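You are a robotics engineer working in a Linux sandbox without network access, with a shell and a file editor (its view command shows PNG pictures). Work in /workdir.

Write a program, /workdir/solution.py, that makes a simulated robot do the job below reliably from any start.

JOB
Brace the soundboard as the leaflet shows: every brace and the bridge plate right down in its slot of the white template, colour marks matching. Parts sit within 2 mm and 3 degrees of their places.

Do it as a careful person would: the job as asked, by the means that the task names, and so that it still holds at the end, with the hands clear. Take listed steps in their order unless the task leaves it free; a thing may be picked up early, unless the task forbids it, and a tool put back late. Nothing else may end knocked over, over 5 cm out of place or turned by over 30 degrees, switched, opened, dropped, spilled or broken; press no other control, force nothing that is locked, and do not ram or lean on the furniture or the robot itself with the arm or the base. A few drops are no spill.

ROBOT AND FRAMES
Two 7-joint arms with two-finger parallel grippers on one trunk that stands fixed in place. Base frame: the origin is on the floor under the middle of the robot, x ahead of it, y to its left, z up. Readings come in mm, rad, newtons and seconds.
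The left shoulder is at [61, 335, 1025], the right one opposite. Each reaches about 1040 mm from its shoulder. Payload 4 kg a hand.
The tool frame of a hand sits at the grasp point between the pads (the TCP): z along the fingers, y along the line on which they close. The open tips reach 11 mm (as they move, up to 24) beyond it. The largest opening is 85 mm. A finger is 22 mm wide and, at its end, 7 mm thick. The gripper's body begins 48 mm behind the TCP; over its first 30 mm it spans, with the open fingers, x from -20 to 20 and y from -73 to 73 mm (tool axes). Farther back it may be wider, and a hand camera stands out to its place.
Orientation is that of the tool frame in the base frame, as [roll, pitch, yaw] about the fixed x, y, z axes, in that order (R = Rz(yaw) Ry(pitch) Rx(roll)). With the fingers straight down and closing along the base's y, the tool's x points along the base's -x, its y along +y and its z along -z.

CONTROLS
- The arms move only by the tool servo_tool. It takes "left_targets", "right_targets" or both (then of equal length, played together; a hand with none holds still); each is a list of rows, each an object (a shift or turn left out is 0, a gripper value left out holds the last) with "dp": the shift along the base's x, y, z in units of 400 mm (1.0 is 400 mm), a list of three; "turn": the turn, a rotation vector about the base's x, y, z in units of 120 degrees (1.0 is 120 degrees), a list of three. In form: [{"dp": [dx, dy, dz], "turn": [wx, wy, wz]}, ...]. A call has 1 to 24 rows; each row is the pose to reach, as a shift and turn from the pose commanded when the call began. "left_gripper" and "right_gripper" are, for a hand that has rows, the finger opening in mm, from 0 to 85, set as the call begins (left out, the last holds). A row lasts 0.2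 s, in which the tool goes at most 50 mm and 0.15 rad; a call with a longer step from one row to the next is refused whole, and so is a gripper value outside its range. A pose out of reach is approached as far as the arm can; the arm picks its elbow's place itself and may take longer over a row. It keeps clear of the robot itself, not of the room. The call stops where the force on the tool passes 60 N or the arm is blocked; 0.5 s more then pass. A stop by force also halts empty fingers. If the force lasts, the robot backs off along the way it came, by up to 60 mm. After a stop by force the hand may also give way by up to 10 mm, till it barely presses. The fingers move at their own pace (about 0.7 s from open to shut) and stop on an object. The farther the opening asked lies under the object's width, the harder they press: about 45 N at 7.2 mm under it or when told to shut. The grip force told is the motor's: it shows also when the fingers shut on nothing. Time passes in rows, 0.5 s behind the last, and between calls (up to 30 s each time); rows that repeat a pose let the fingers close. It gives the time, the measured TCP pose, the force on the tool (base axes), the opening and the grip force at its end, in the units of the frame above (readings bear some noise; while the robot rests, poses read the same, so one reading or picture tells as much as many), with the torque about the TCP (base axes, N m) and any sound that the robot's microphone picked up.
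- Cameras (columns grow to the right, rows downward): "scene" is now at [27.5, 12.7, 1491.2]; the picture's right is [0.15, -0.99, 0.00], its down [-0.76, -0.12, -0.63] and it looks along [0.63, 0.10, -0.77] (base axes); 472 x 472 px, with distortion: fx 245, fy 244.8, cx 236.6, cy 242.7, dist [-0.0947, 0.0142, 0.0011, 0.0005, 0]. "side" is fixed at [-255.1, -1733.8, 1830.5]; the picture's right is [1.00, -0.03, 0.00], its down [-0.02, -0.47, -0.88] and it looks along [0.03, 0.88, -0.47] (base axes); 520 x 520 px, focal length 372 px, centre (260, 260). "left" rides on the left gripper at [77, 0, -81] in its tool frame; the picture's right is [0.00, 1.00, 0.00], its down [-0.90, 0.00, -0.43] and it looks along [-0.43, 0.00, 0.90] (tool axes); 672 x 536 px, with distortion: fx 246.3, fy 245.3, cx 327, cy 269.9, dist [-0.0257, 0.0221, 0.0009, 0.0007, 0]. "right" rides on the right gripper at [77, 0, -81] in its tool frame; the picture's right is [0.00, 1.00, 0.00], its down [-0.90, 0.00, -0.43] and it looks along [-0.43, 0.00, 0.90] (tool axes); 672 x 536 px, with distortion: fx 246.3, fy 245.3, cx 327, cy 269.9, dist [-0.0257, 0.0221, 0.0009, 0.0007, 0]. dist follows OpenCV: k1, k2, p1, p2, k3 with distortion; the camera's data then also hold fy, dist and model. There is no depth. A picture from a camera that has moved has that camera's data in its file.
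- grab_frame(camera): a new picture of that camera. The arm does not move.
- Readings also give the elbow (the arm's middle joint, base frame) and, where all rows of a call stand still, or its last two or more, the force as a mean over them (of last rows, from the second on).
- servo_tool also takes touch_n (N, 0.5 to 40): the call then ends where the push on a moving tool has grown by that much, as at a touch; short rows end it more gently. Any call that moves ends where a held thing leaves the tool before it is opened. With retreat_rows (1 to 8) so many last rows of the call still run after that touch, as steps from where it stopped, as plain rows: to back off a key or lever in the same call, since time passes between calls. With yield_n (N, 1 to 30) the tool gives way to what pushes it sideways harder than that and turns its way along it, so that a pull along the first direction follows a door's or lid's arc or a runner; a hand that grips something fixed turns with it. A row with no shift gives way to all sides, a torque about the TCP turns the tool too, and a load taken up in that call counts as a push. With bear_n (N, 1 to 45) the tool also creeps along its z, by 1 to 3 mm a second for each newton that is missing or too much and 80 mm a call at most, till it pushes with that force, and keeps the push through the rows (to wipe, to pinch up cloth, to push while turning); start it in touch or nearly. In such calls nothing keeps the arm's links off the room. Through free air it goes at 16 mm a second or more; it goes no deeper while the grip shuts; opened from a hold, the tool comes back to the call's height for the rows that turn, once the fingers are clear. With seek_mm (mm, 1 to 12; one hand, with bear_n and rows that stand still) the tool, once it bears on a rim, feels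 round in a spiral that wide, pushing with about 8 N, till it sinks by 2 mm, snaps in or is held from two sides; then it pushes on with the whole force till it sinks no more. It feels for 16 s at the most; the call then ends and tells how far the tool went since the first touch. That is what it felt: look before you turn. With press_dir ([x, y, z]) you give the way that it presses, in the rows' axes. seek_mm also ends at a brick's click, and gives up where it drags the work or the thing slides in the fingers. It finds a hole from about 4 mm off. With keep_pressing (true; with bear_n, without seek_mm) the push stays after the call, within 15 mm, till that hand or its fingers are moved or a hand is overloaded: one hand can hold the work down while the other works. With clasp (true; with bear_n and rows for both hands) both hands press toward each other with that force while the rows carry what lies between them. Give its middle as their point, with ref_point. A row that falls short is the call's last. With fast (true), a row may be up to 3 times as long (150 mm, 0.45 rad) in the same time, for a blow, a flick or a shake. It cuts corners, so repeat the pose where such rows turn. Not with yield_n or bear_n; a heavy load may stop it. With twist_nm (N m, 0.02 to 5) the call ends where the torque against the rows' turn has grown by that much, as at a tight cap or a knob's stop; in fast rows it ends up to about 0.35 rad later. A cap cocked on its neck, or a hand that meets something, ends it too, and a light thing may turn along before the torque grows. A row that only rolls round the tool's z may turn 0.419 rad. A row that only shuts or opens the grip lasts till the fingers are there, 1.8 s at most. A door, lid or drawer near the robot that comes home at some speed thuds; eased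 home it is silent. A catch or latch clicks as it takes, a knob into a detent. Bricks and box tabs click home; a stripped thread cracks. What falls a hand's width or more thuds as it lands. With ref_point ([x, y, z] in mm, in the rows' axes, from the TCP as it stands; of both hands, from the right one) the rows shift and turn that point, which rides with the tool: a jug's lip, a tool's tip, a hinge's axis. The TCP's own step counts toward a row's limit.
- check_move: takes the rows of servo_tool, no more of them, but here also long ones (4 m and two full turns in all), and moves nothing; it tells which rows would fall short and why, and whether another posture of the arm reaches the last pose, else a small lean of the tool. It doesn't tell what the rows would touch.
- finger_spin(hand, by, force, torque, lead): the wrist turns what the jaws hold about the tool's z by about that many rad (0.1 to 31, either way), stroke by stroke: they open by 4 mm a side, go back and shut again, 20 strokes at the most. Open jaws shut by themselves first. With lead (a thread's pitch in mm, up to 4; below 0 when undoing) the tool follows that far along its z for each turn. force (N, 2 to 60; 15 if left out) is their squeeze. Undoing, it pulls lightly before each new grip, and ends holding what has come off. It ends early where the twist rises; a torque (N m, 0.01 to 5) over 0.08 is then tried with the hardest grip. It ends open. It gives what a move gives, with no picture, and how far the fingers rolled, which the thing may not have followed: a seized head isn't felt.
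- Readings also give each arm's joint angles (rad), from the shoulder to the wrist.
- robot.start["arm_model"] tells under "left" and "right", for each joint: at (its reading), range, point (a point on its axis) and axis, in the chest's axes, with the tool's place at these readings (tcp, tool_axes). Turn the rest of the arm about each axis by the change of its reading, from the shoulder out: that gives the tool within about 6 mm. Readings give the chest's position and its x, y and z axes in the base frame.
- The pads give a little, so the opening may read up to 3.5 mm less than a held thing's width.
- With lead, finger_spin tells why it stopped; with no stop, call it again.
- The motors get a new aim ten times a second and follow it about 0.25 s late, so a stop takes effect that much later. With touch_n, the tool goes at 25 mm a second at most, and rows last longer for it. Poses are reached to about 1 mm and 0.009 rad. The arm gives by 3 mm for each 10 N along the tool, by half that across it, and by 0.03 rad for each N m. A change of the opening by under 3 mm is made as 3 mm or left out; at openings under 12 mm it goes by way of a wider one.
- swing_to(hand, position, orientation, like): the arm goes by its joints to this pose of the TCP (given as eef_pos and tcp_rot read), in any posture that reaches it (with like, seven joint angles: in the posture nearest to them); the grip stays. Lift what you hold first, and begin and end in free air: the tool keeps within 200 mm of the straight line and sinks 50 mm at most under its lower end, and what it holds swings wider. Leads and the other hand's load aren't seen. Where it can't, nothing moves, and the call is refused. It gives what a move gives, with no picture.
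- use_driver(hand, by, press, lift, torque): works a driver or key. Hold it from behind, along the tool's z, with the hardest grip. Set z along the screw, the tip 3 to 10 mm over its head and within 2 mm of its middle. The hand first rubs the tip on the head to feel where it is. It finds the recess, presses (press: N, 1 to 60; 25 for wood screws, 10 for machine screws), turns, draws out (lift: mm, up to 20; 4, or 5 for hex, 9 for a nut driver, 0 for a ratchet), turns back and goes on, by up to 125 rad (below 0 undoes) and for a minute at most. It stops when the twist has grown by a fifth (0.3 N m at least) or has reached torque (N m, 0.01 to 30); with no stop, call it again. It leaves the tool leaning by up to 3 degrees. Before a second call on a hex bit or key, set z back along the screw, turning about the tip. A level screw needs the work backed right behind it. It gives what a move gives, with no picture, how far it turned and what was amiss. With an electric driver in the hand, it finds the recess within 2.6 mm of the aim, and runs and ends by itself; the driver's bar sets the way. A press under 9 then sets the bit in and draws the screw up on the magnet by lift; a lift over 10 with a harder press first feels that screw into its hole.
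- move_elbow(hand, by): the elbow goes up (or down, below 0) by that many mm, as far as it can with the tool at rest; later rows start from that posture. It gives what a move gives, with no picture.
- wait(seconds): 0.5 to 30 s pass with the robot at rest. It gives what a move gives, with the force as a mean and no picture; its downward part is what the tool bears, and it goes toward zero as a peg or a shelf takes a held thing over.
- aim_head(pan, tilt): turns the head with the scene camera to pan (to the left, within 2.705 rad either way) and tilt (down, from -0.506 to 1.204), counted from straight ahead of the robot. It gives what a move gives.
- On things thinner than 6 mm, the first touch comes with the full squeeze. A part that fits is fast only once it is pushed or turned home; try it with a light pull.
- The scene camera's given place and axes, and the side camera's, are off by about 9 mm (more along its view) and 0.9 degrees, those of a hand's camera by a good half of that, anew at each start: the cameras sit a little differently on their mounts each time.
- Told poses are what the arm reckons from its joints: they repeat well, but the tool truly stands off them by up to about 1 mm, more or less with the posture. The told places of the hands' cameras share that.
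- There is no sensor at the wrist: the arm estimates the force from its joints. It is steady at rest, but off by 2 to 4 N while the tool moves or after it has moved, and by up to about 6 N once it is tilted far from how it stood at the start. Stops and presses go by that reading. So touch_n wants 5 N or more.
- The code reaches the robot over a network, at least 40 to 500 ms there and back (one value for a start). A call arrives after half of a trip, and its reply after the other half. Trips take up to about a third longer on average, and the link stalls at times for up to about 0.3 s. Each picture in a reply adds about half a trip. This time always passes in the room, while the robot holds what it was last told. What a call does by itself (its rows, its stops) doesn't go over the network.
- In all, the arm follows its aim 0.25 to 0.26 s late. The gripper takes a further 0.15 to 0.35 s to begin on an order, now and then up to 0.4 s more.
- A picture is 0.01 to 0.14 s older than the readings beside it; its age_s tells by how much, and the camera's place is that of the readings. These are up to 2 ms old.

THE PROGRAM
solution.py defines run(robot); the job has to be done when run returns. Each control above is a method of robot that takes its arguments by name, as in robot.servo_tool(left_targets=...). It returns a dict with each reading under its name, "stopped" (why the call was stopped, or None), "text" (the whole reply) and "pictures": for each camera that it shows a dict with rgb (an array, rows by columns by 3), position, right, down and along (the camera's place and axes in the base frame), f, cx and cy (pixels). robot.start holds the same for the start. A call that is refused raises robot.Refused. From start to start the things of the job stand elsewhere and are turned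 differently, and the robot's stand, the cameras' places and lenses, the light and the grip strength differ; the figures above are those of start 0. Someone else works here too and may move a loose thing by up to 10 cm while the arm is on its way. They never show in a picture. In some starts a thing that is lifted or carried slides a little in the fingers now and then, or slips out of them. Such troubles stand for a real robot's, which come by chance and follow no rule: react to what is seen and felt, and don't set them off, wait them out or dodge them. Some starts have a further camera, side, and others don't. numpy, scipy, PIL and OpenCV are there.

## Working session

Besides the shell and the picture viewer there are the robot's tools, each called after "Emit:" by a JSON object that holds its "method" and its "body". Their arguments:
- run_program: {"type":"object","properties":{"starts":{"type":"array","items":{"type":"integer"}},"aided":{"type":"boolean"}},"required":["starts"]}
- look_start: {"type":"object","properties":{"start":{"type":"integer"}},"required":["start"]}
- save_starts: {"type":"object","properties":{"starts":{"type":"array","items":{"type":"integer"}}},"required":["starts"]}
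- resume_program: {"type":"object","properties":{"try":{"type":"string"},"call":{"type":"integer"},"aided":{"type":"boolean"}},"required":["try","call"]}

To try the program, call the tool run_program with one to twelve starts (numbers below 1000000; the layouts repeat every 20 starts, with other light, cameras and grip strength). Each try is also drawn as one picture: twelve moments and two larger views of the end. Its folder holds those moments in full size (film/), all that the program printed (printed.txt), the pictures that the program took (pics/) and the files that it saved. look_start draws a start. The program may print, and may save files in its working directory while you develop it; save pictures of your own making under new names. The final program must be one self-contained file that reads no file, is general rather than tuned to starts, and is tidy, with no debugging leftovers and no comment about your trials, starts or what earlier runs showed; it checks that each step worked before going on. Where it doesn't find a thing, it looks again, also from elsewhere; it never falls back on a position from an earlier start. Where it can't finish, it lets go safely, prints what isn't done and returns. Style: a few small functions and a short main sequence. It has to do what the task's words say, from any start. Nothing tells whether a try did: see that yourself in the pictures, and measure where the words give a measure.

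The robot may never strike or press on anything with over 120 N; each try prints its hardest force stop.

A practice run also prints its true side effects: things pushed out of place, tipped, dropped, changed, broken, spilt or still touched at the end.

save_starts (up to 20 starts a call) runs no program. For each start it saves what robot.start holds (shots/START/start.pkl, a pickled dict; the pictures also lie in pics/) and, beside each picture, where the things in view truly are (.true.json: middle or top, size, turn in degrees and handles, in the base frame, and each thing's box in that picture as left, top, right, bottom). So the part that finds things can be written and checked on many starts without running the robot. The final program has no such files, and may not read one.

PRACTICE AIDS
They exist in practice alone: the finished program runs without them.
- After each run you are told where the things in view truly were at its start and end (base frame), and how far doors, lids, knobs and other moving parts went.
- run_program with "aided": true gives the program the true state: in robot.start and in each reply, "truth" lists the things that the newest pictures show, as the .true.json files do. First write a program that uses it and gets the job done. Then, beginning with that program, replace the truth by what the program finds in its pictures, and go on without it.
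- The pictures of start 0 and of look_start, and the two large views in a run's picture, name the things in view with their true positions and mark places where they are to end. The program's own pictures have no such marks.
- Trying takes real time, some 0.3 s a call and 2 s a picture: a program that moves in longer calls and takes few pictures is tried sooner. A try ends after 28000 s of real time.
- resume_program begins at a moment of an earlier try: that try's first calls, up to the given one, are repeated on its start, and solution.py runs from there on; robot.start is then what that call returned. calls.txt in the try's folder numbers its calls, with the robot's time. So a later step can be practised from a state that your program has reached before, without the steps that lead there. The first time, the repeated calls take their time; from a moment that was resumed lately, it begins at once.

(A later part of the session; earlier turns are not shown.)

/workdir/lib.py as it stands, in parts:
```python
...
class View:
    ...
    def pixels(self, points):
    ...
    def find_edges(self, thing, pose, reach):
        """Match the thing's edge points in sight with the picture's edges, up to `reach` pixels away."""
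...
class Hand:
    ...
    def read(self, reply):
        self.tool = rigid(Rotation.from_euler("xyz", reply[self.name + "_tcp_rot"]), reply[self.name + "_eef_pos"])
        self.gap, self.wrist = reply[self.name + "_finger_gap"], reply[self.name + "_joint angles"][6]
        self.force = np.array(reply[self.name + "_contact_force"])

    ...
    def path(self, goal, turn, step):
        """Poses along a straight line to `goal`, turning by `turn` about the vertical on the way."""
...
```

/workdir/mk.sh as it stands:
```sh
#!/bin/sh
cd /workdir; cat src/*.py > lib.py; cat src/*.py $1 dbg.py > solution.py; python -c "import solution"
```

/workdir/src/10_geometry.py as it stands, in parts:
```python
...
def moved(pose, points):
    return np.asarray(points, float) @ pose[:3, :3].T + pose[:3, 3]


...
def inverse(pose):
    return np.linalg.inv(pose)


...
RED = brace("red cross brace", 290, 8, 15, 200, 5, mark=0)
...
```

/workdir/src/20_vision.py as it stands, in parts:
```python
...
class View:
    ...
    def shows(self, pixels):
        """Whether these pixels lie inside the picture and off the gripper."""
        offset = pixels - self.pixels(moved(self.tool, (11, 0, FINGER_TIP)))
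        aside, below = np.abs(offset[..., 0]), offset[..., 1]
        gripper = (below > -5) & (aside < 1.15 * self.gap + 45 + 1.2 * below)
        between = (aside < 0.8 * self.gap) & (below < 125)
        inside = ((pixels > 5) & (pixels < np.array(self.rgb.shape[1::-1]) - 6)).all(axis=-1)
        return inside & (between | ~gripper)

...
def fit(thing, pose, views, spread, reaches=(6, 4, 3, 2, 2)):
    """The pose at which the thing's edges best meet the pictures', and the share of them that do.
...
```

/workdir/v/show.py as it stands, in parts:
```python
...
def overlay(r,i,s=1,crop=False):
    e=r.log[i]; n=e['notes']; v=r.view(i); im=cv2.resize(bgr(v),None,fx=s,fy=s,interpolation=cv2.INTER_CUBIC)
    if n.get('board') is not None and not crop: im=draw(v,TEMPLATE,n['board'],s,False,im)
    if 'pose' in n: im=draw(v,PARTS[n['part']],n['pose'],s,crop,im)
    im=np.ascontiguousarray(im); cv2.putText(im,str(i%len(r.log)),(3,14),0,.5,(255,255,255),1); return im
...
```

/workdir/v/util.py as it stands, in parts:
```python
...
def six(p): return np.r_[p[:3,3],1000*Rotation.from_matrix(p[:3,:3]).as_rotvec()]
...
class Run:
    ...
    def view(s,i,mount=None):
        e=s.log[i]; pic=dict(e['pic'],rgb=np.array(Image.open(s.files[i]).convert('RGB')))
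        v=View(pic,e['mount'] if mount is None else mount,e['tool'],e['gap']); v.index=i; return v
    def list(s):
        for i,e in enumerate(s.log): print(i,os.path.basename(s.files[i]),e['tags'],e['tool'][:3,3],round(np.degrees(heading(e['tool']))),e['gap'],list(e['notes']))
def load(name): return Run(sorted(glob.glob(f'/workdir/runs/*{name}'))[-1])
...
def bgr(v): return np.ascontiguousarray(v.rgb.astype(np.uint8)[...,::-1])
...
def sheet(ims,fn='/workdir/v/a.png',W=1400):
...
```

```bash
cd /workdir && cat src/40_hand.py src/50_setup.py src/60_job.py dbg.py
```

```text
# ---------------------------------------------------------------- moving

class Hand:
    """One arm with its gripper and camera. `tool` is the pose as read, `aim` the pose as commanded."""

    def __init__(self, robot, name):
        self.robot, self.name = robot, name
        self.side = 1 if name == "left" else -1
        self.shoulder = np.array([61.0, 335.0 * self.side, 1025.0])
        self.mount = np.eye(4)
        self.read(robot.start)
        self.aim = self.tool

    def read(self, reply):
        self.tool = rigid(Rotation.from_euler("xyz", reply[self.name + "_tcp_rot"]), reply[self.name + "_eef_pos"])
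        self.gap, self.wrist = reply[self.name + "_finger_gap"], reply[self.name + "_joint angles"][6]
        self.force = np.array(reply[self.name + "_contact_force"])

    def stretch(self, pose):
        """The distance from shoulder to wrist, and its bearing."""
        line = moved(pose, (0, 0, -WRIST)) - self.shoulder
        return np.linalg.norm(line), np.arctan2(line[1], line[0])

    def twist(self, pose):
        """About what the last joint reads at this pose."""
        return wrapped(np.pi - self.side * (heading(pose) - self.stretch(pose)[1]))

    def reaches(self, pose):
        length = self.stretch(pose)[0]
        return length < REACH and (length < REACH - 60 or abs(self.twist(pose)) < 2.95)

    def play(self, poses, gap=None, **options):
        """Go through these poses, one a row; tells whether something stopped the arm."""
        if gap is not None:
            options[self.name + "_gripper"] = float(gap)
        for first in range(0, len(poses), 20):
            batch = poses[first:first + 20]
            rows = [{"dp": ((pose - self.aim)[:3, 3] / 400).tolist(),
                     "turn": (turn_between(self.aim, pose) / np.radians(120)).tolist()} for pose in batch]
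            reply = self.robot.servo_tool(**{self.name + "_targets": rows}, **options)
            self.read(reply)
            self.aim = batch[-1] if close(batch[-1], self.tool, 8, 0.05) and not reply["stopped"] else self.tool
            if reply["stopped"]:
                return True
        return False

    def path(self, goal, turn, step):
        """Poses along a straight line to `goal`, turning by `turn` about the vertical on the way."""
        start = self.aim
        shift, tilt = (goal - start)[:3, 3], turn_between(start, at(yaw=-turn) @ goal)
        count = int(max(np.linalg.norm(shift) / step, (abs(turn) + np.linalg.norm(tilt)) / 0.14)) + 1
        return [rigid(Rotation.from_rotvec(UP * turn * part) * Rotation.from_rotvec(tilt * part)
                      * Rotation.from_matrix(start[:3, :3]), start[:3, 3] + shift * part)
                for part in np.arange(1, count + 1) / count]

    def go(self, goal, gap=None, step=45.0):
        """Move through free air, turning whichever way the last joint has room for."""
        turn = wrapped(heading(goal) - heading(self.aim))
        now = self.wrist + wrapped(self.twist(self.aim) - self.wrist)
        then = now - self.side * (turn - wrapped(self.stretch(goal)[1] - self.stretch(self.aim)[1]))
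        if abs(then) > np.pi + 0.1 and not close(self.aim, goal, 60, 0.3):
            turn += self.side * np.sign(then) * 2 * np.pi
        if self.play(self.path(goal, turn, step), gap) or not close(goal, self.tool, 8, 0.05):
            raise Trouble(f"the {self.name} arm did not get where it was sent")

    def travel(self, goal, height, gap=None, front=np.inf):
        """Go up to `height`, across and down; what lies beyond x = `front` is left and entered straight."""
        start, end = (raised(pose, max(height - pose[2, 3], 0)) for pose in (self.aim, goal))
        inner = [at(min(front - pose[0, 3], 0)) @ pose for pose in (start, end)]
        for pose in [start] + inner + [end, goal]:
            if not close(pose, self.aim, 0.1, 0.001):
                self.go(pose, gap if pose is not start else None)

    def feel_down(self, depth, force=6.0):
        """Sink until the hand or its load touches something; tells whether it did."""
        return self.play(self.path(raised(self.aim, -depth), 0.0, 1.5), touch_n=force)

    def set_gap(self, gap):
        self.play([self.aim], gap)

    def rest(self):
        self.read(self.robot.wait(seconds=0.5))

    def look(self):
        self.rest()
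        return View(self.robot.grab_frame(camera=self.name)["pictures"][self.name], self.mount, self.tool, self.gap)

    def vantage(self, point, height, yaw):
        """A pose that has `point` under the camera; it leans back as far as it takes to be in reach."""
        bearing = np.arctan2(*(point - self.shoulder)[1::-1])
        poses = [at(*point, bearing, -lean) @ at(yaw=yaw + turn - bearing) @ at(x=50, z=height) @ DOWN
                 for lean in np.arange(0, 0.9, 0.1) for turn in (0, 0.35, -0.35)]
        return next(filter(self.reaches, poses), poses[-1])

    def park(self):
        self.travel(at(300, 500 * self.side, 1000, np.pi / 2 * self.side) @ DOWN, 900)


# ---------------------------------------------------------------- getting ready

def find_board(hand):
    """Look over the table in front of the robot until the board shows."""
    for x, y in ((430, 40), (530, 40), (450, -150), (450, 200), (330, 40)):
        hand.travel(hand.vantage(np.array([x, y, TABLE_HEIGHT]), 290, 0.3 * hand.side), 1030, gap=0)
        board = see_board(hand.look(), at(x, y, TABLE_HEIGHT + BOARD_HEIGHT))
        if board is not None:
            return at(*board[:2, 3], TABLE_HEIGHT + BOARD_HEIGHT, heading(board))
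    raise Trouble("the soundboard was not found")


def calibrate(hand, board):
    """Learn how the camera sits on the hand by seeing the board from all round and touching it."""
    views, boards = [], []
    for x, y, yaw in ((-130, -40, 0.6), (-130, 0, 4.8), (0, -90, 3.4), (110, 0, 2.0)):
        hand.travel(hand.vantage(moved(board, (x * hand.side, y, 0)), 165, yaw * hand.side), board[2, 3] + 165, gap=0)
        view = hand.look()
        seen = see_board(view, boards[-1] if boards else board)
        if seen is not None:
            views, boards = views + [view], boards + [seen]
    if len(views) < 3:
        raise Trouble("the board was not seen from enough sides")
    hand.mount, board = solve_mount(views, boards, False)
    hand.go(at(*moved(board, (-22, 0, FINGER_TIP + 15)), heading(board) + np.pi * (hand.side > 0)) @ DOWN)
    touched, view = hand.feel_down(30), hand.look()
    hand.go(raised(hand.aim, 60))
    seen = see_board(view, board)
    if not touched or seen is None:
        raise Trouble("the template was not felt")
    hand.mount, board = solve_mount(views + [view], boards + [seen], True)
    return at(*board[:3, 3], heading(board))


# ---------------------------------------------------------------- handling a part

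def grip_on(part, turn, pitch):
    """The hand's pose in the part's frame; the camera is on the part's -x side unless turned."""
    tips = at(-np.clip(40 * pitch, -8, 8), 0, part.bite + 11 * abs(np.sin(pitch)), pitch=pitch)
    return at(yaw=turn) @ tips @ at(z=FINGER_TIP) @ DOWN


def plan_grip(hand, part, pose, slot, board):
    """The most upright grip with which the arm reaches both part and slot, and the way round the part goes in."""
    plans = []
    for turn in (0, np.pi) if part.mark is None else (0,):
        for seat in (slot, slot @ at(yaw=np.pi)) if part.mark is None and part is not PLATE else (slot,):
            for pitch in np.radians(np.arange(-30, 46, 5)):
                grip = grip_on(part, turn, pitch)
                if hand.reaches(pose @ grip) and hand.reaches(board @ seat @ grip):
                    ahead = moved(pose @ grip, CAMERA)[0] - board[0, 3]
                    outside = np.linalg.norm(moved(seat @ grip, CAMERA)[:2])
                    plans.append((400 * abs(pitch) + 3 * max(ahead - 130, 0) + 0.3 * outside, grip, seat))
    if not plans:
        raise Trouble(f"the {part.name} is out of reach")
    return min(plans, key=lambda plan: plan[0])[1:]


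def offset(part, pose, goal):
    """How far the part's foot is, at the most, from standing right over the goal."""
    return np.abs(moved(inverse(goal) @ pose, part.footprint) - part.footprint)[:, :2].max()


class Job:
    def __init__(self, robot):
        self.hands = Hand(robot, "right"), Hand(robot, "left")
        self.board, self.sightings, self.placed = None, [], []

    def use(self, hand):
        for other in self.hands:
            if other is not hand:
                other.park()

    def travel(self, hand, goal, height, gap=None, radius=100):
        """Move over the work, keeping what the hand sweeps through clear of the leaflet behind the board."""
        hand.travel(goal, self.board[2, 3] + height, gap, self.board[0, 3] + 175 - max(radius, 100))

    def get_ready(self):
        for hand in self.hands:
            self.use(hand)
            self.board = calibrate(hand, find_board(hand) if self.board is None else self.board)
            self.survey(hand, (30, 350 * hand.side + 15))

    def survey(self, hand, shift):
        """Note the loose parts that the hand sees around this place beside the board's middle."""
        views = []
        for ahead, aside in ((50, 20), (-50, -20)):
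            point = self.board[:3, 3] + (shift[0] + ahead, shift[1] + aside * hand.side, -BOARD_HEIGHT)
            hand.travel(hand.vantage(point, 270, np.pi / 2 * hand.side), 900, gap=0)
            views.append(hand.look())
        self.sightings = [one for one in self.sightings if one[0] is not hand]
        self.sightings += [(hand, part, pose) for part, pose in spot(views, self.board)]

    def pick(self, hand, part, pose, grip):
        """Take the part; returns its pose in the camera's frame."""
        opening = part.width + 12
        self.travel(hand, hand.vantage(pose[:3, 3], 130, heading(pose @ grip)), 90, opening)
        views = [hand.look()]
        pose, share = fit(part, pose, views, (5, 5, 0.3, 0.002, 0.002, 0.05), (8, 6, 4, 3, 2, 2))
        note(part=part.name, pose=pose, share=share)
        if share < part.clear:
            raise Trouble(f"the {part.name} is no longer where it was seen")
        hand.go(raised(pose @ grip, part.height + 8))
        views.append(hand.look())
        pose, share2 = fit(part, pose, views, (2, 2, 0.7, 0.002, 0.002, 0.02))
        note(part=part.name, pose=pose, share=share2)
        if share2 < part.clear:
            raise Trouble(f"the {part.name} is no longer where it was seen")
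        if part is PLATE:
            hand.set_gap(0)
            if not hand.feel_down(20):
                raise Trouble(f"the {part.name} was not felt")
            sunk = (hand.tool - pose @ grip)[2, 3] + part.bite - part.height
            print("felt", sunk)
            hand.go(raised(pose @ grip, part.height + 8))
            hand.set_gap(opening)
            pose, share2 = fit(part, raised(pose, sunk), views, (2, 2, 0.05, 0.002, 0.002, 0.02))
        hand.go(pose @ grip, step=6)
        hand.set_gap(part.width - (2 if part is PLATE else 4))
        view = hand.look()
        gripped, share3 = fit(part, pose, [view], (0.3, 2, 0.1, 0.01, 0.002, 0.02))
        note(part=part.name, pose=gripped, share=share3)
        print(part.name, hand.name, "pick %.2f %.2f %.2f z %.1f gap %.1f" % (share, share2, share3, pose[2, 3], hand.gap), _six(inverse(pose) @ gripped)[[0, 1, 5]], _six(inverse(gripped @ grip) @ hand.tool))
        if hand.gap < part.width - 3.5:
            raise Trouble(f"the {part.name} is not between the fingers")
        return inverse(view.camera) @ gripped

    def sight(self, hand, part, held):
        """See the board and the held part together; returns the part in the camera's frame and the hand in the part's."""
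        view = hand.look()
        board = see_board(view, self.board)
        pose, share = fit(part, view.camera @ held, [view], (1, 1, 0.05, 0.01, 0.001, 0.02))
        note(part=part.name, pose=pose, share=share, board=board)
        if board is None or share < part.clear:
            raise Trouble(f"the {part.name} or the board is not to be seen")
        self.board = board
        print("  held %.2f" % share, _six(inverse(view.camera @ held) @ pose)[[0, 1, 5]], end="")
        return inverse(view.camera) @ pose, inverse(pose) @ hand.tool

    def place(self, hand, part, held, grip, seat):
        top = SLOT_DEPTH + 30
        self.travel(hand, raised(self.board @ seat @ grip, SLOT_DEPTH + 15), (seat @ grip)[2, 3] + top, radius=part.length / 2)
        for hover in (6.5 if part is BLUE else 3, 0):
            held, grip = self.sight(hand, part, held)
            goal = self.board @ seat
            print(" at", _six(inverse(goal) @ hand.tool @ inverse(grip)))
            if hover:
                hand.go(raised(goal @ grip, SLOT_DEPTH + hover), step=6)
        if part is PLATE:
            for attempt in range(12):
                hand.go(raised(goal @ grip, SLOT_DEPTH + 1.0) if attempt == 0 else hand.aim, step=2)
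                hand.rest()
                now = hand.tool @ inverse(grip)
                print("   plate", _six(inverse(goal) @ now))
                if offset(part, now, goal) < 0.35:
                    break
                error = inverse(goal) @ now
                hand.aim, aim = hand.aim, goal @ at(-0.6 * error[0, 3], -0.6 * error[1, 3], 0, -0.6 * heading(error)) @ inverse(goal) @ hand.aim
                hand.play([goal @ at(1, 1, 2, 0.02) @ inverse(goal) @ aim] * 2 + [aim])
        else:
            hand.play(hand.path(raised(goal @ grip, -1), wrapped(heading(goal @ grip) - heading(hand.aim)), 1.5), touch_n=15)
            for attempt in range(4):
                hand.rest()
                now = inverse(goal) @ hand.tool @ inverse(grip)
                print("   down", _six(now), hand.force)
                if now[2, 3] < 1.5:
                    break
                size = 0.8 + 0.4 * attempt
                hand.play([goal @ at(size * np.sin(0.9 * row), size * np.sin(1.4 * row), now[2, 3] - 5,
                                     1.3 * size / (part.length / 2) * np.sin(0.6 * row)) @ grip for row in range(19)]
                          + [raised(goal @ grip, now[2, 3] - 5)])
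        hand.set_gap(part.width + 7)
        hand.go(raised(hand.aim, 25), step=10)
        view = hand.look()
        self.board = see_board(view, self.board)
        pose, share = fit(part, self.board @ seat, [view], (2, 2, 0.1, 0.01, 0.001, 0.02))
        note(part=part.name, pose=pose, share=share, board=self.board)
        print("  released %.2f" % share, _six(inverse(self.board @ seat) @ pose))

    def fit_part(self, part):
        sighting = next(one for one in sorted(self.sightings, key=lambda one: -one[0].side * (part is SHORT)) if one[1] is part)
        self.sightings = [one for one in self.sightings if one is not sighting]
        hand, _, pose = sighting
        other = self.hands[hand is self.hands[0]]
        free = [index for index, (kind, _) in enumerate(JOB) if kind is part and index not in self.placed]
        upright = {index: self.board @ JOB[index][1] @ grip_on(part, 0, 0) for index in free}
        index = max(free, key=lambda index: (hand.stretch(upright[index])[0] < REACH, other.stretch(upright[index])[0]))
        grip, seat = plan_grip(hand, part, pose, JOB[index][1], self.board)
        self.use(hand)
        held = self.pick(hand, part, pose, grip)
        self.place(hand, part, held, grip, seat)
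        self.placed.append(index)


def run(robot):
    job = Job(robot)
    job.get_ready()
    print([(h.name[0], p.name[:7]) for h, p, _ in job.sightings])
    for part, _ in JOB:
        job.fit_part(part)
    for hand in job.hands:
        hand.park()


# ---- practice wrapper
import pickle as _pickle, sys as _sys, traceback as _tb
np.set_printoptions(precision=2, suppress=True, linewidth=200)
_LOG = []
def _six(p): return np.r_[p[:3, 3], 1000 * Rotation.from_matrix(p[:3, :3]).as_rotvec()]
_look = Hand.look
def _look2(self):
    self.read(self.robot.wait(seconds=0.5))
    pic = self.robot.grab_frame(camera=self.name)
    truth = pic.get("truth"); pic = pic["pictures"][self.name]
    f = _sys._getframe(1); tags = []
    while f and len(tags) < 4:
        if not f.f_code.co_name.startswith("_"): tags.append(f.f_code.co_name)
        f = f.f_back
    _LOG.append(dict(hand=self.name, pic={k: v for k, v in pic.items() if k != "rgb"}, mount=self.mount, tool=self.tool,
                     gap=self.gap, tags=tags, truth=truth, notes={}))
    v = View(pic, self.mount, self.tool, self.gap); v.index = len(_LOG) - 1
    return v
Hand.look = _look2
def note(**k): _LOG[-1]["notes"].update(k)
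_run = run
def run(robot):
    try: _run(robot)
    except Exception: _tb.print_exc(file=_sys.stdout)
    finally: _pickle.dump(_LOG, open("views.pkl", "wb"))
```

```bash
cd /workdir && cat v/util.py v/show.py; ls runs; cat runs/012_start27/printed.txt | tail -40
```

```text
import sys,pickle,glob,json,os
sys.path.insert(0,'/workdir')
from lib import *
from PIL import Image
np.set_printoptions(precision=2,suppress=True,linewidth=200)
def six(p): return np.r_[p[:3,3],1000*Rotation.from_matrix(p[:3,:3]).as_rotvec()]
def rundir(n): return glob.glob(f'/workdir/runs/{n:03d}_*') if isinstance(n,int) else glob.glob(f'/workdir/runs/*{n}')[-1:]
class Run:
    def __init__(s,d):
        s.d=d; s.log=pickle.load(open(d+'/views.pkl','rb'))
        s.files=sorted([f for f in glob.glob(d+'/pics/*.png') if not os.path.basename(f).startswith('000')],key=lambda f:int(os.path.basename(f).split('_')[0]))
        if len(s.files)!=len(s.log): print('mismatch',len(s.files),len(s.log))
        s.start=int(d.split('start')[-1].split('_')[0])
    def view(s,i,mount=None):
        e=s.log[i]; pic=dict(e['pic'],rgb=np.array(Image.open(s.files[i]).convert('RGB')))
        v=View(pic,e['mount'] if mount is None else mount,e['tool'],e['gap']); v.index=i; return v
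    def list(s):
        for i,e in enumerate(s.log): print(i,os.path.basename(s.files[i]),e['tags'],e['tool'][:3,3],round(np.degrees(heading(e['tool']))),e['gap'],list(e['notes']))
def load(name): return Run(sorted(glob.glob(f'/workdir/runs/*{name}'))[-1])
def layout(s):
    T={}
    for f in glob.glob(f'/workdir/shots/{s%20}/pics/*.true.json'):
        for t in json.load(open(f))['things']: T[(t['name'],tuple(t['centre']))]=t
    return list(T.values())
def bgr(v): return np.ascontiguousarray(v.rgb.astype(np.uint8)[...,::-1])
def draw(v,th,pose,s=3,crop=True,im=None):
    E=v.find_edges(th,pose,2); P,w=E.points,E.trust; q=v.pixels(moved(pose,P))
    if im is None: im=cv2.resize(bgr(v),None,fx=s,fy=s,interpolation=cv2.INTER_CUBIC)
    for a,ww in zip(q,w): cv2.circle(im,tuple(np.int32((a+.5)*s)),1,(0,255,0) if ww>.2 else (0,0,255),-1)
    if not crop or not len(q): return im
    lo=np.int32(np.maximum(q.min(0)-14,0)*s); hi=np.int32((q.max(0)+14)*s); return im[lo[1]:hi[1],lo[0]:hi[0]]
def sheet(ims,fn='/workdir/v/a.png',W=1400):
    rows=[];x=0;cur=[]
    for i in ims:
        i=i[:,:W]
        if i.ndim==2: i=np.dstack([i]*3)
        if x+i.shape[1]>W: rows.append(cur);cur=[];x=0
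        cur.append(i);x+=i.shape[1]
    rows.append(cur); out=[]
    for r in rows:
        R=np.zeros((max(i.shape[0] for i in r),W,3),np.uint8);x=0
        for i in r: R[:i.shape[0],x:x+i.shape[1]]=np.clip(i,0,255);x+=i.shape[1]
        out.append(R)
    cv2.imwrite(fn,np.vstack(out))
NAMES={'red-m':RED,'blue-m':BLUE,'thick':THICK,'long t':LONG_BAR,'short t':SHORT_BAR,'short b':SHORT,'rosew':PLATE}
def part_of(t):
    for k,p in NAMES.items():
        if t['name'].startswith(k): return p
from util import *
PARTS={p.name:p for p,_ in JOB}
def overlay(r,i,s=1,crop=False):
    e=r.log[i]; n=e['notes']; v=r.view(i); im=cv2.resize(bgr(v),None,fx=s,fy=s,interpolation=cv2.INTER_CUBIC)
    if n.get('board') is not None and not crop: im=draw(v,TEMPLATE,n['board'],s,False,im)
    if 'pose' in n: im=draw(v,PARTS[n['part']],n['pose'],s,crop,im)
    im=np.ascontiguousarray(im); cv2.putText(im,str(i%len(r.log)),(3,14),0,.5,(255,255,255),1); return im
if __name__=='__main__':
    r=load(sys.argv[1]); a=sys.argv[2:]
    if not a: r.list()
    else:
        crop=a[0]=='c'; sheet([overlay(r,int(i),2 if crop else 1,crop) for i in a[crop:]])
002_start7
003_start13
004_start7
005_start7
006_start20
006_start33
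007_start20
007_start21
007_start24
007_start25
007_start26
007_start30
007_start32
007_start35
007_start37
007_start38
008_start27
009_start27
010_start27
011_start27
012_start27
[('r', 'short b'), ('r', 'short b'), ('r', 'short b'), ('r', 'blue cr'), ('r', 'bridge '), ('r', 'thick u'), ('l', 'long to'), ('l', 'red cro'), ('l', 'short b'), ('l', 'short b'), ('l', 'short t'), ('l', 'short b')]
felt 0.8535158467598194
bridge plate right pick 0.65 0.66 0.82 z 758.2 gap 28.1 [ 0.08  0.45 -0.1 ] [ 0.48 -0.14  0.5   1.87 -0.89 -3.93]
  held 1.00 [-0.09  0.04  1.37] at [-0.76 -1.64 18.32  1.06  2.58 -3.21]
  held 0.95 [-1.18 -0.   -6.6 ] at [-1.12 -0.48  7.04  2.65  1.69 -1.91]
   plate [ 0.42 -0.11  5.34  1.51 -0.31  5.1 ]
   plate [-0.4   0.62  5.14  2.67  0.69  0.1 ]
   plate [-0.   -0.13  5.14  0.67  0.67  0.1 ]
  released 0.90 [ 0.73  0.28  0.01  2.62  0.1  -4.05]
red cross brace left pick 0.94 0.96 0.97 z 740.1 gap 8.0 [ 0.12 -0.05  0.95] [-0.55  0.06  1.34 -1.16  4.23 -0.49]
Traceback (most recent call last):
  File "solution.py", line 745, in run
    try: _run(robot)
         ~~~~^^^^^^^
  File "solution.py", line 718, in run
    job.fit_part(part)
    ~~~~~~~~~~~~^^^^^^
  File "solution.py", line 709, in fit_part
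    self.place(hand, part, held, grip, seat)
    ~~~~~~~~~~^^^^^^^^^^^^^^^^^^^^^^^^^^^^^^
  File "solution.py", line 662, in place
    held, grip = self.sight(hand, part, held)
                 ~~~~~~~~~~^^^^^^^^^^^^^^^^^^
  File "solution.py", line 653, in sight
    raise Trouble(f"the {part.name} or the board is not to be seen")
<run_path>.Trouble: the red cross brace or the board is not to be seen
```

```bash
cd /workdir && python v/show.py 012_start27 | tail -8; python - <<'E'
import sys; sys.path.insert(0,'v')
from util import *
r=load('012_start27'); print({k:(v if k!='pose' and k!='board' else v is not None) for k,v in r.log[-1]['notes'].items()})
from show import overlay
sheet([overlay(r,-1,2)])
E
```

```text
17 092_right.png ['pick', 'fit_part', 'run', 'run'] [ 770.2 -368.   780.7] 83 28.1 ['part', 'pose', 'share']
18 101_right.png ['sight', 'place', 'fit_part', 'run'] [551.3  35.1 805.1] 0 28.1 ['part', 'pose', 'share', 'board']
19 104_right.png ['sight', 'place', 'fit_part', 'run'] [552.2  36.4 793.9] 1 28.1 ['part', 'pose', 'share', 'board']
20 118_right.png ['place', 'fit_part', 'run', 'run'] [553.2  36.6 816.1] 1 35.2 ['part', 'pose', 'share', 'board']
21 124_left.png ['pick', 'fit_part', 'run', 'run'] [619.4 246.4 869.4] 4 20.1 ['part', 'pose', 'share']
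22 128_left.png ['pick', 'fit_part', 'run', 'run'] [569.9 242.5 793.8] 4 20.1 ['part', 'pose', 'share']
23 132_left.png ['pick', 'fit_part', 'run', 'run'] [570.1 242.1 770. ] 4 8.0 ['part', 'pose', 'share']
24 139_left.png ['sight', 'place', 'fit_part', 'run'] [531.3   3.2 813.4] -43 8.0 ['part', 'pose', 'share', 'board']
{'part': 'red cross brace', 'pose': True, 'share': np.float64(0.5), 'board': True}
```

View /workdir/v/a.png

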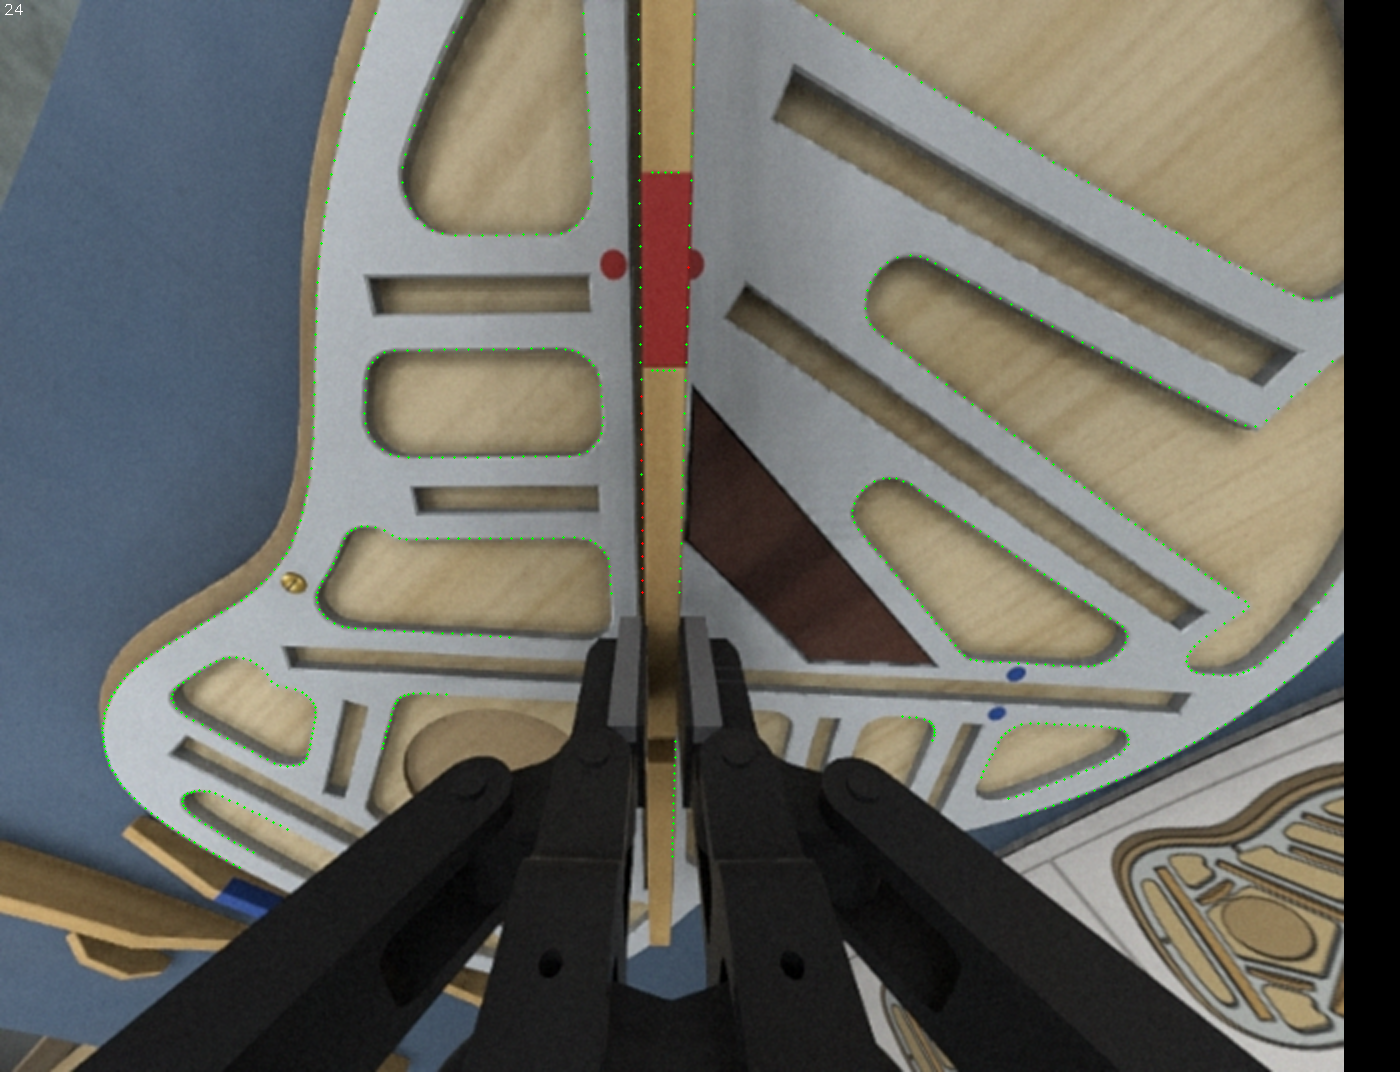

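```bash
cd /workdir && python - <<'E'
import sys; sys.path.insert(0,'v')
from util import *
r=load('012_start27')
for i in (21,22,23,24):
    v=r.view(i); pose=r.log[i]['notes']['pose']
    E=v.find_edges(RED,pose,3)
    miss=((v.pixels(moved(pose,E.points))-E.pixels)*E.normals).sum(1)
    print(i, six(inverse(v.tool)@pose))
    for p,m,t in list(zip(E.points,miss,E.trust)):
        pass
    a=E.across
    print(np.c_[E.points[a],miss[a],E.trust[a]])
E
```

```text
21 [  49.48   -1.06  129.76   -4.32 3134.98    2.28]
[[145.    -3.33   5.    -0.58   1.  ]
 [145.    -2.     5.    -0.62   1.  ]
 [145.    -0.67   5.    -0.75   1.  ]
 [145.     0.67   5.    -0.84   1.  ]
 [145.     2.     5.    -0.54   1.  ]
 [145.     3.33   5.     0.4    1.  ]
 [-96.6   -2.    15.     0.11   1.  ]
 [-96.6   -1.    15.     0.11   1.  ]
 [-96.6    0.    15.     0.06   1.  ]
 [-96.6    1.    15.     0.05   1.  ]
 [-96.6    2.    15.     0.08   1.  ]
 [-67.3   -2.    15.     0.17   1.  ]
 [-67.3   -1.    15.     0.2    1.  ]
 [-67.3    0.    15.     0.29   1.  ]
 [-67.3    1.    15.     0.32   1.  ]
 [-67.3    2.    15.     0.33   1.  ]]
22 [   0.2    -0.49   53.69   -2.26 3136.6     2.04]
[[-96.6   -2.    15.    -0.04   1.  ]
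 [-96.6   -1.    15.    -0.09   1.  ]
 [-96.6    0.    15.    -0.02   1.  ]
 [-96.6    1.    15.    -0.     1.  ]
 [-96.6    2.    15.    -0.     1.  ]
 [-67.3   -2.    15.     0.41   1.  ]
 [-67.3   -1.    15.     0.38   1.  ]
 [-67.3    0.    15.     0.35   1.  ]
 [-67.3    1.    15.     0.39   1.  ]
 [-67.3    2.    15.     0.38   1.  ]]
23 [   0.42   -0.09   29.87   -0.77 3137.37    1.81]
[[-96.6   -2.    15.     0.16   1.  ]
 [-96.6   -1.    15.     0.16   1.  ]
 [-96.6    0.    15.     0.18   1.  ]
 [-96.6    1.    15.     0.09   1.  ]
 [-96.6    2.    15.     0.11   1.  ]
 [-67.3   -2.    15.     0.59   1.  ]
 [-67.3   -1.    15.     0.56   1.  ]
 [-67.3    0.    15.     0.54   1.  ]
 [-67.3    1.    15.     0.55   1.  ]
 [-67.3    2.    15.     0.53   1.  ]]
24 [   0.01   -0.57   29.87   -3.98 3137.92    2.19]
[[-96.6   -2.    15.    -0.1    1.  ]
 [-96.6   -1.    15.    -0.18   1.  ]
 [-96.6    0.    15.    -0.1    1.  ]
 [-96.6    1.    15.    -0.14   1.  ]
 [-96.6    2.    15.    -0.17   1.  ]
 [-67.3   -2.    15.    -1.42   1.  ]
 [-67.3   -1.    15.    -1.39   1.  ]
 [-67.3    0.    15.    -1.45   1.  ]
 [-67.3    1.    15.    -1.46   1.  ]
 [-67.3    2.    15.    -1.46   1.  ]]
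```

```bash
cd /workdir && python - <<'E'
import sys; sys.path.insert(0,'v')
from util import *
ims=[]
for name in ('010_start27','012_start27'):
    r=load(name)
    for i in (-2,-1):
        v=r.view(i)
        ims.append(cv2.resize(bgr(v)[:,270:390],None,fx=2.4,fy=2.4,interpolation=cv2.INTER_CUBIC))
        print(name,i,six(v.tool), six(inverse(v.tool)@v.camera))
sheet(ims)
E
```

```text
010_start27 -2 [  569.9    241.     770.6    101.32 -3136.01     2.7 ] [  77.93   -1.33  -77.   -347.08 -354.75 1539.53]
010_start27 -1 [  531.       2.9    813.7  -1157.94 -2917.77     1.17] [  77.94   -1.27  -77.   -347.08 -354.96 1540.2 ]
012_start27 -2 [  570.1    242.1    770.     109.04 -3132.64    -2.11] [  77.64   -1.6   -77.13 -347.13 -352.66 1540.32]
012_start27 -1 [ 531.3     3.2   813.4  1155.8  2920.82   14.28] [  77.59   -1.46  -77.19 -345.96 -352.83 1541.44]
```

View /workdir/v/a.png

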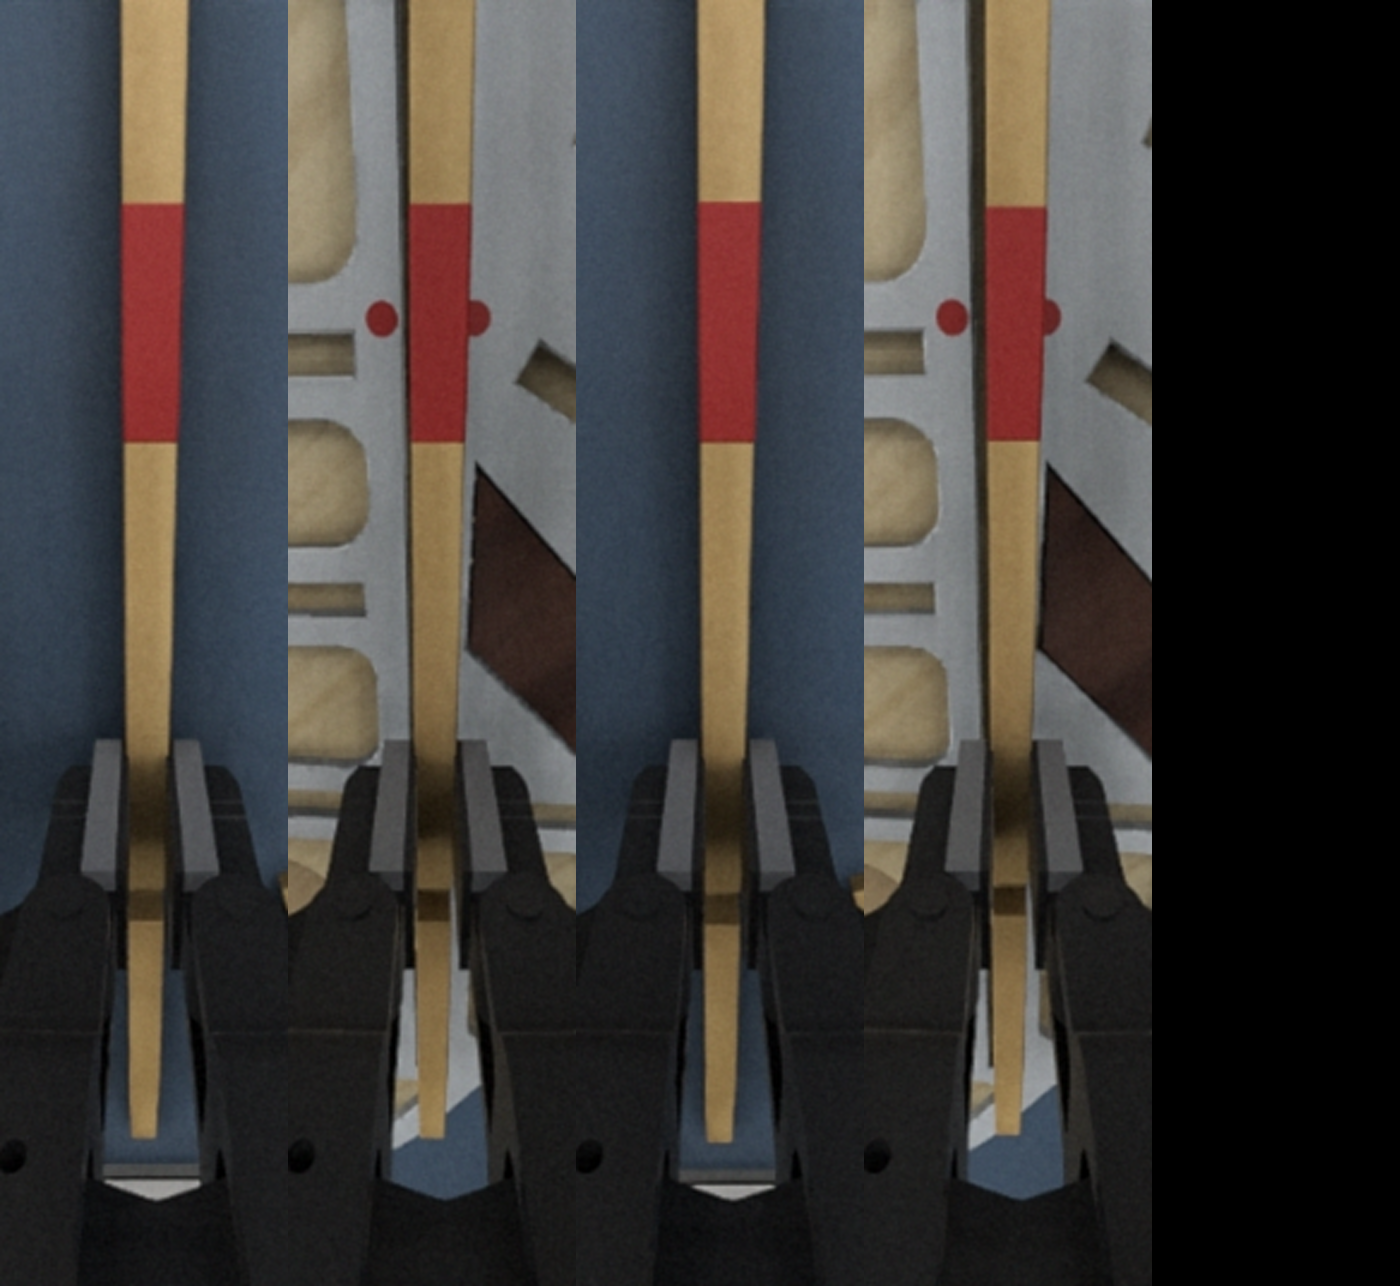

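```bash
cd /workdir && python - <<'E'
import sys; sys.path.insert(0,'v')
from util import *
import re
s=open('src/20_vision.py').read()
s=s.replace("between = (aside < 0.8 * self.gap) & (below < 125)","between = (aside < 0.8 * self.gap) & (below < 178)")
open('src/20_vision.py','w').write(s)
E
./mk.sh; python - <<'E'
import sys; sys.path.insert(0,'v')
from util import *
ims=[]
for name in ('010_start27','012_start27'):
    r=load(name)
    v0=r.view(-2); v=r.view(-1)
    p0,sh=fit(RED,r.log[-2]['notes']['pose'],[v0],(0.3, 2, 0.1, 0.01, 0.002, 0.02))
    p1,sh1=fit(RED,p0,[v0],(3, 0.1, 2, 0.003, 0.02, 0.002))
    held=inverse(v0.camera)@p0
    p2,sh2=fit(RED,v.camera@held,[v],(3, 0.1, 2, 0.003, 0.02, 0.002),(8,6,4,3,2,2))
    print(sh,six(inverse(p0)@p1),sh1,six(inverse(v.camera@held)@p2),sh2)
r=load('012_start27')
sheet([cv2.resize(bgr(r.view(i))[250:,200:460],None,fx=1.7,fy=1.7) for i in (15,17,20,22,23,24)])
E
```

```text
0.979381443298969 [ 0.06 -0.    0.46 -0.2  -0.13  0.07] 0.9789473684210527 [ 0.07 -0.32  0.39  4.08  0.64 -0.34] 0.9803921568627451
0.9494949494949495 [ 0.06  0.01  0.52 -0.23  2.1   0.33] 0.9693877551020408 [ 0.1  -0.09 -1.6   1.19  0.21  1.08] 0.8058252427184466
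```

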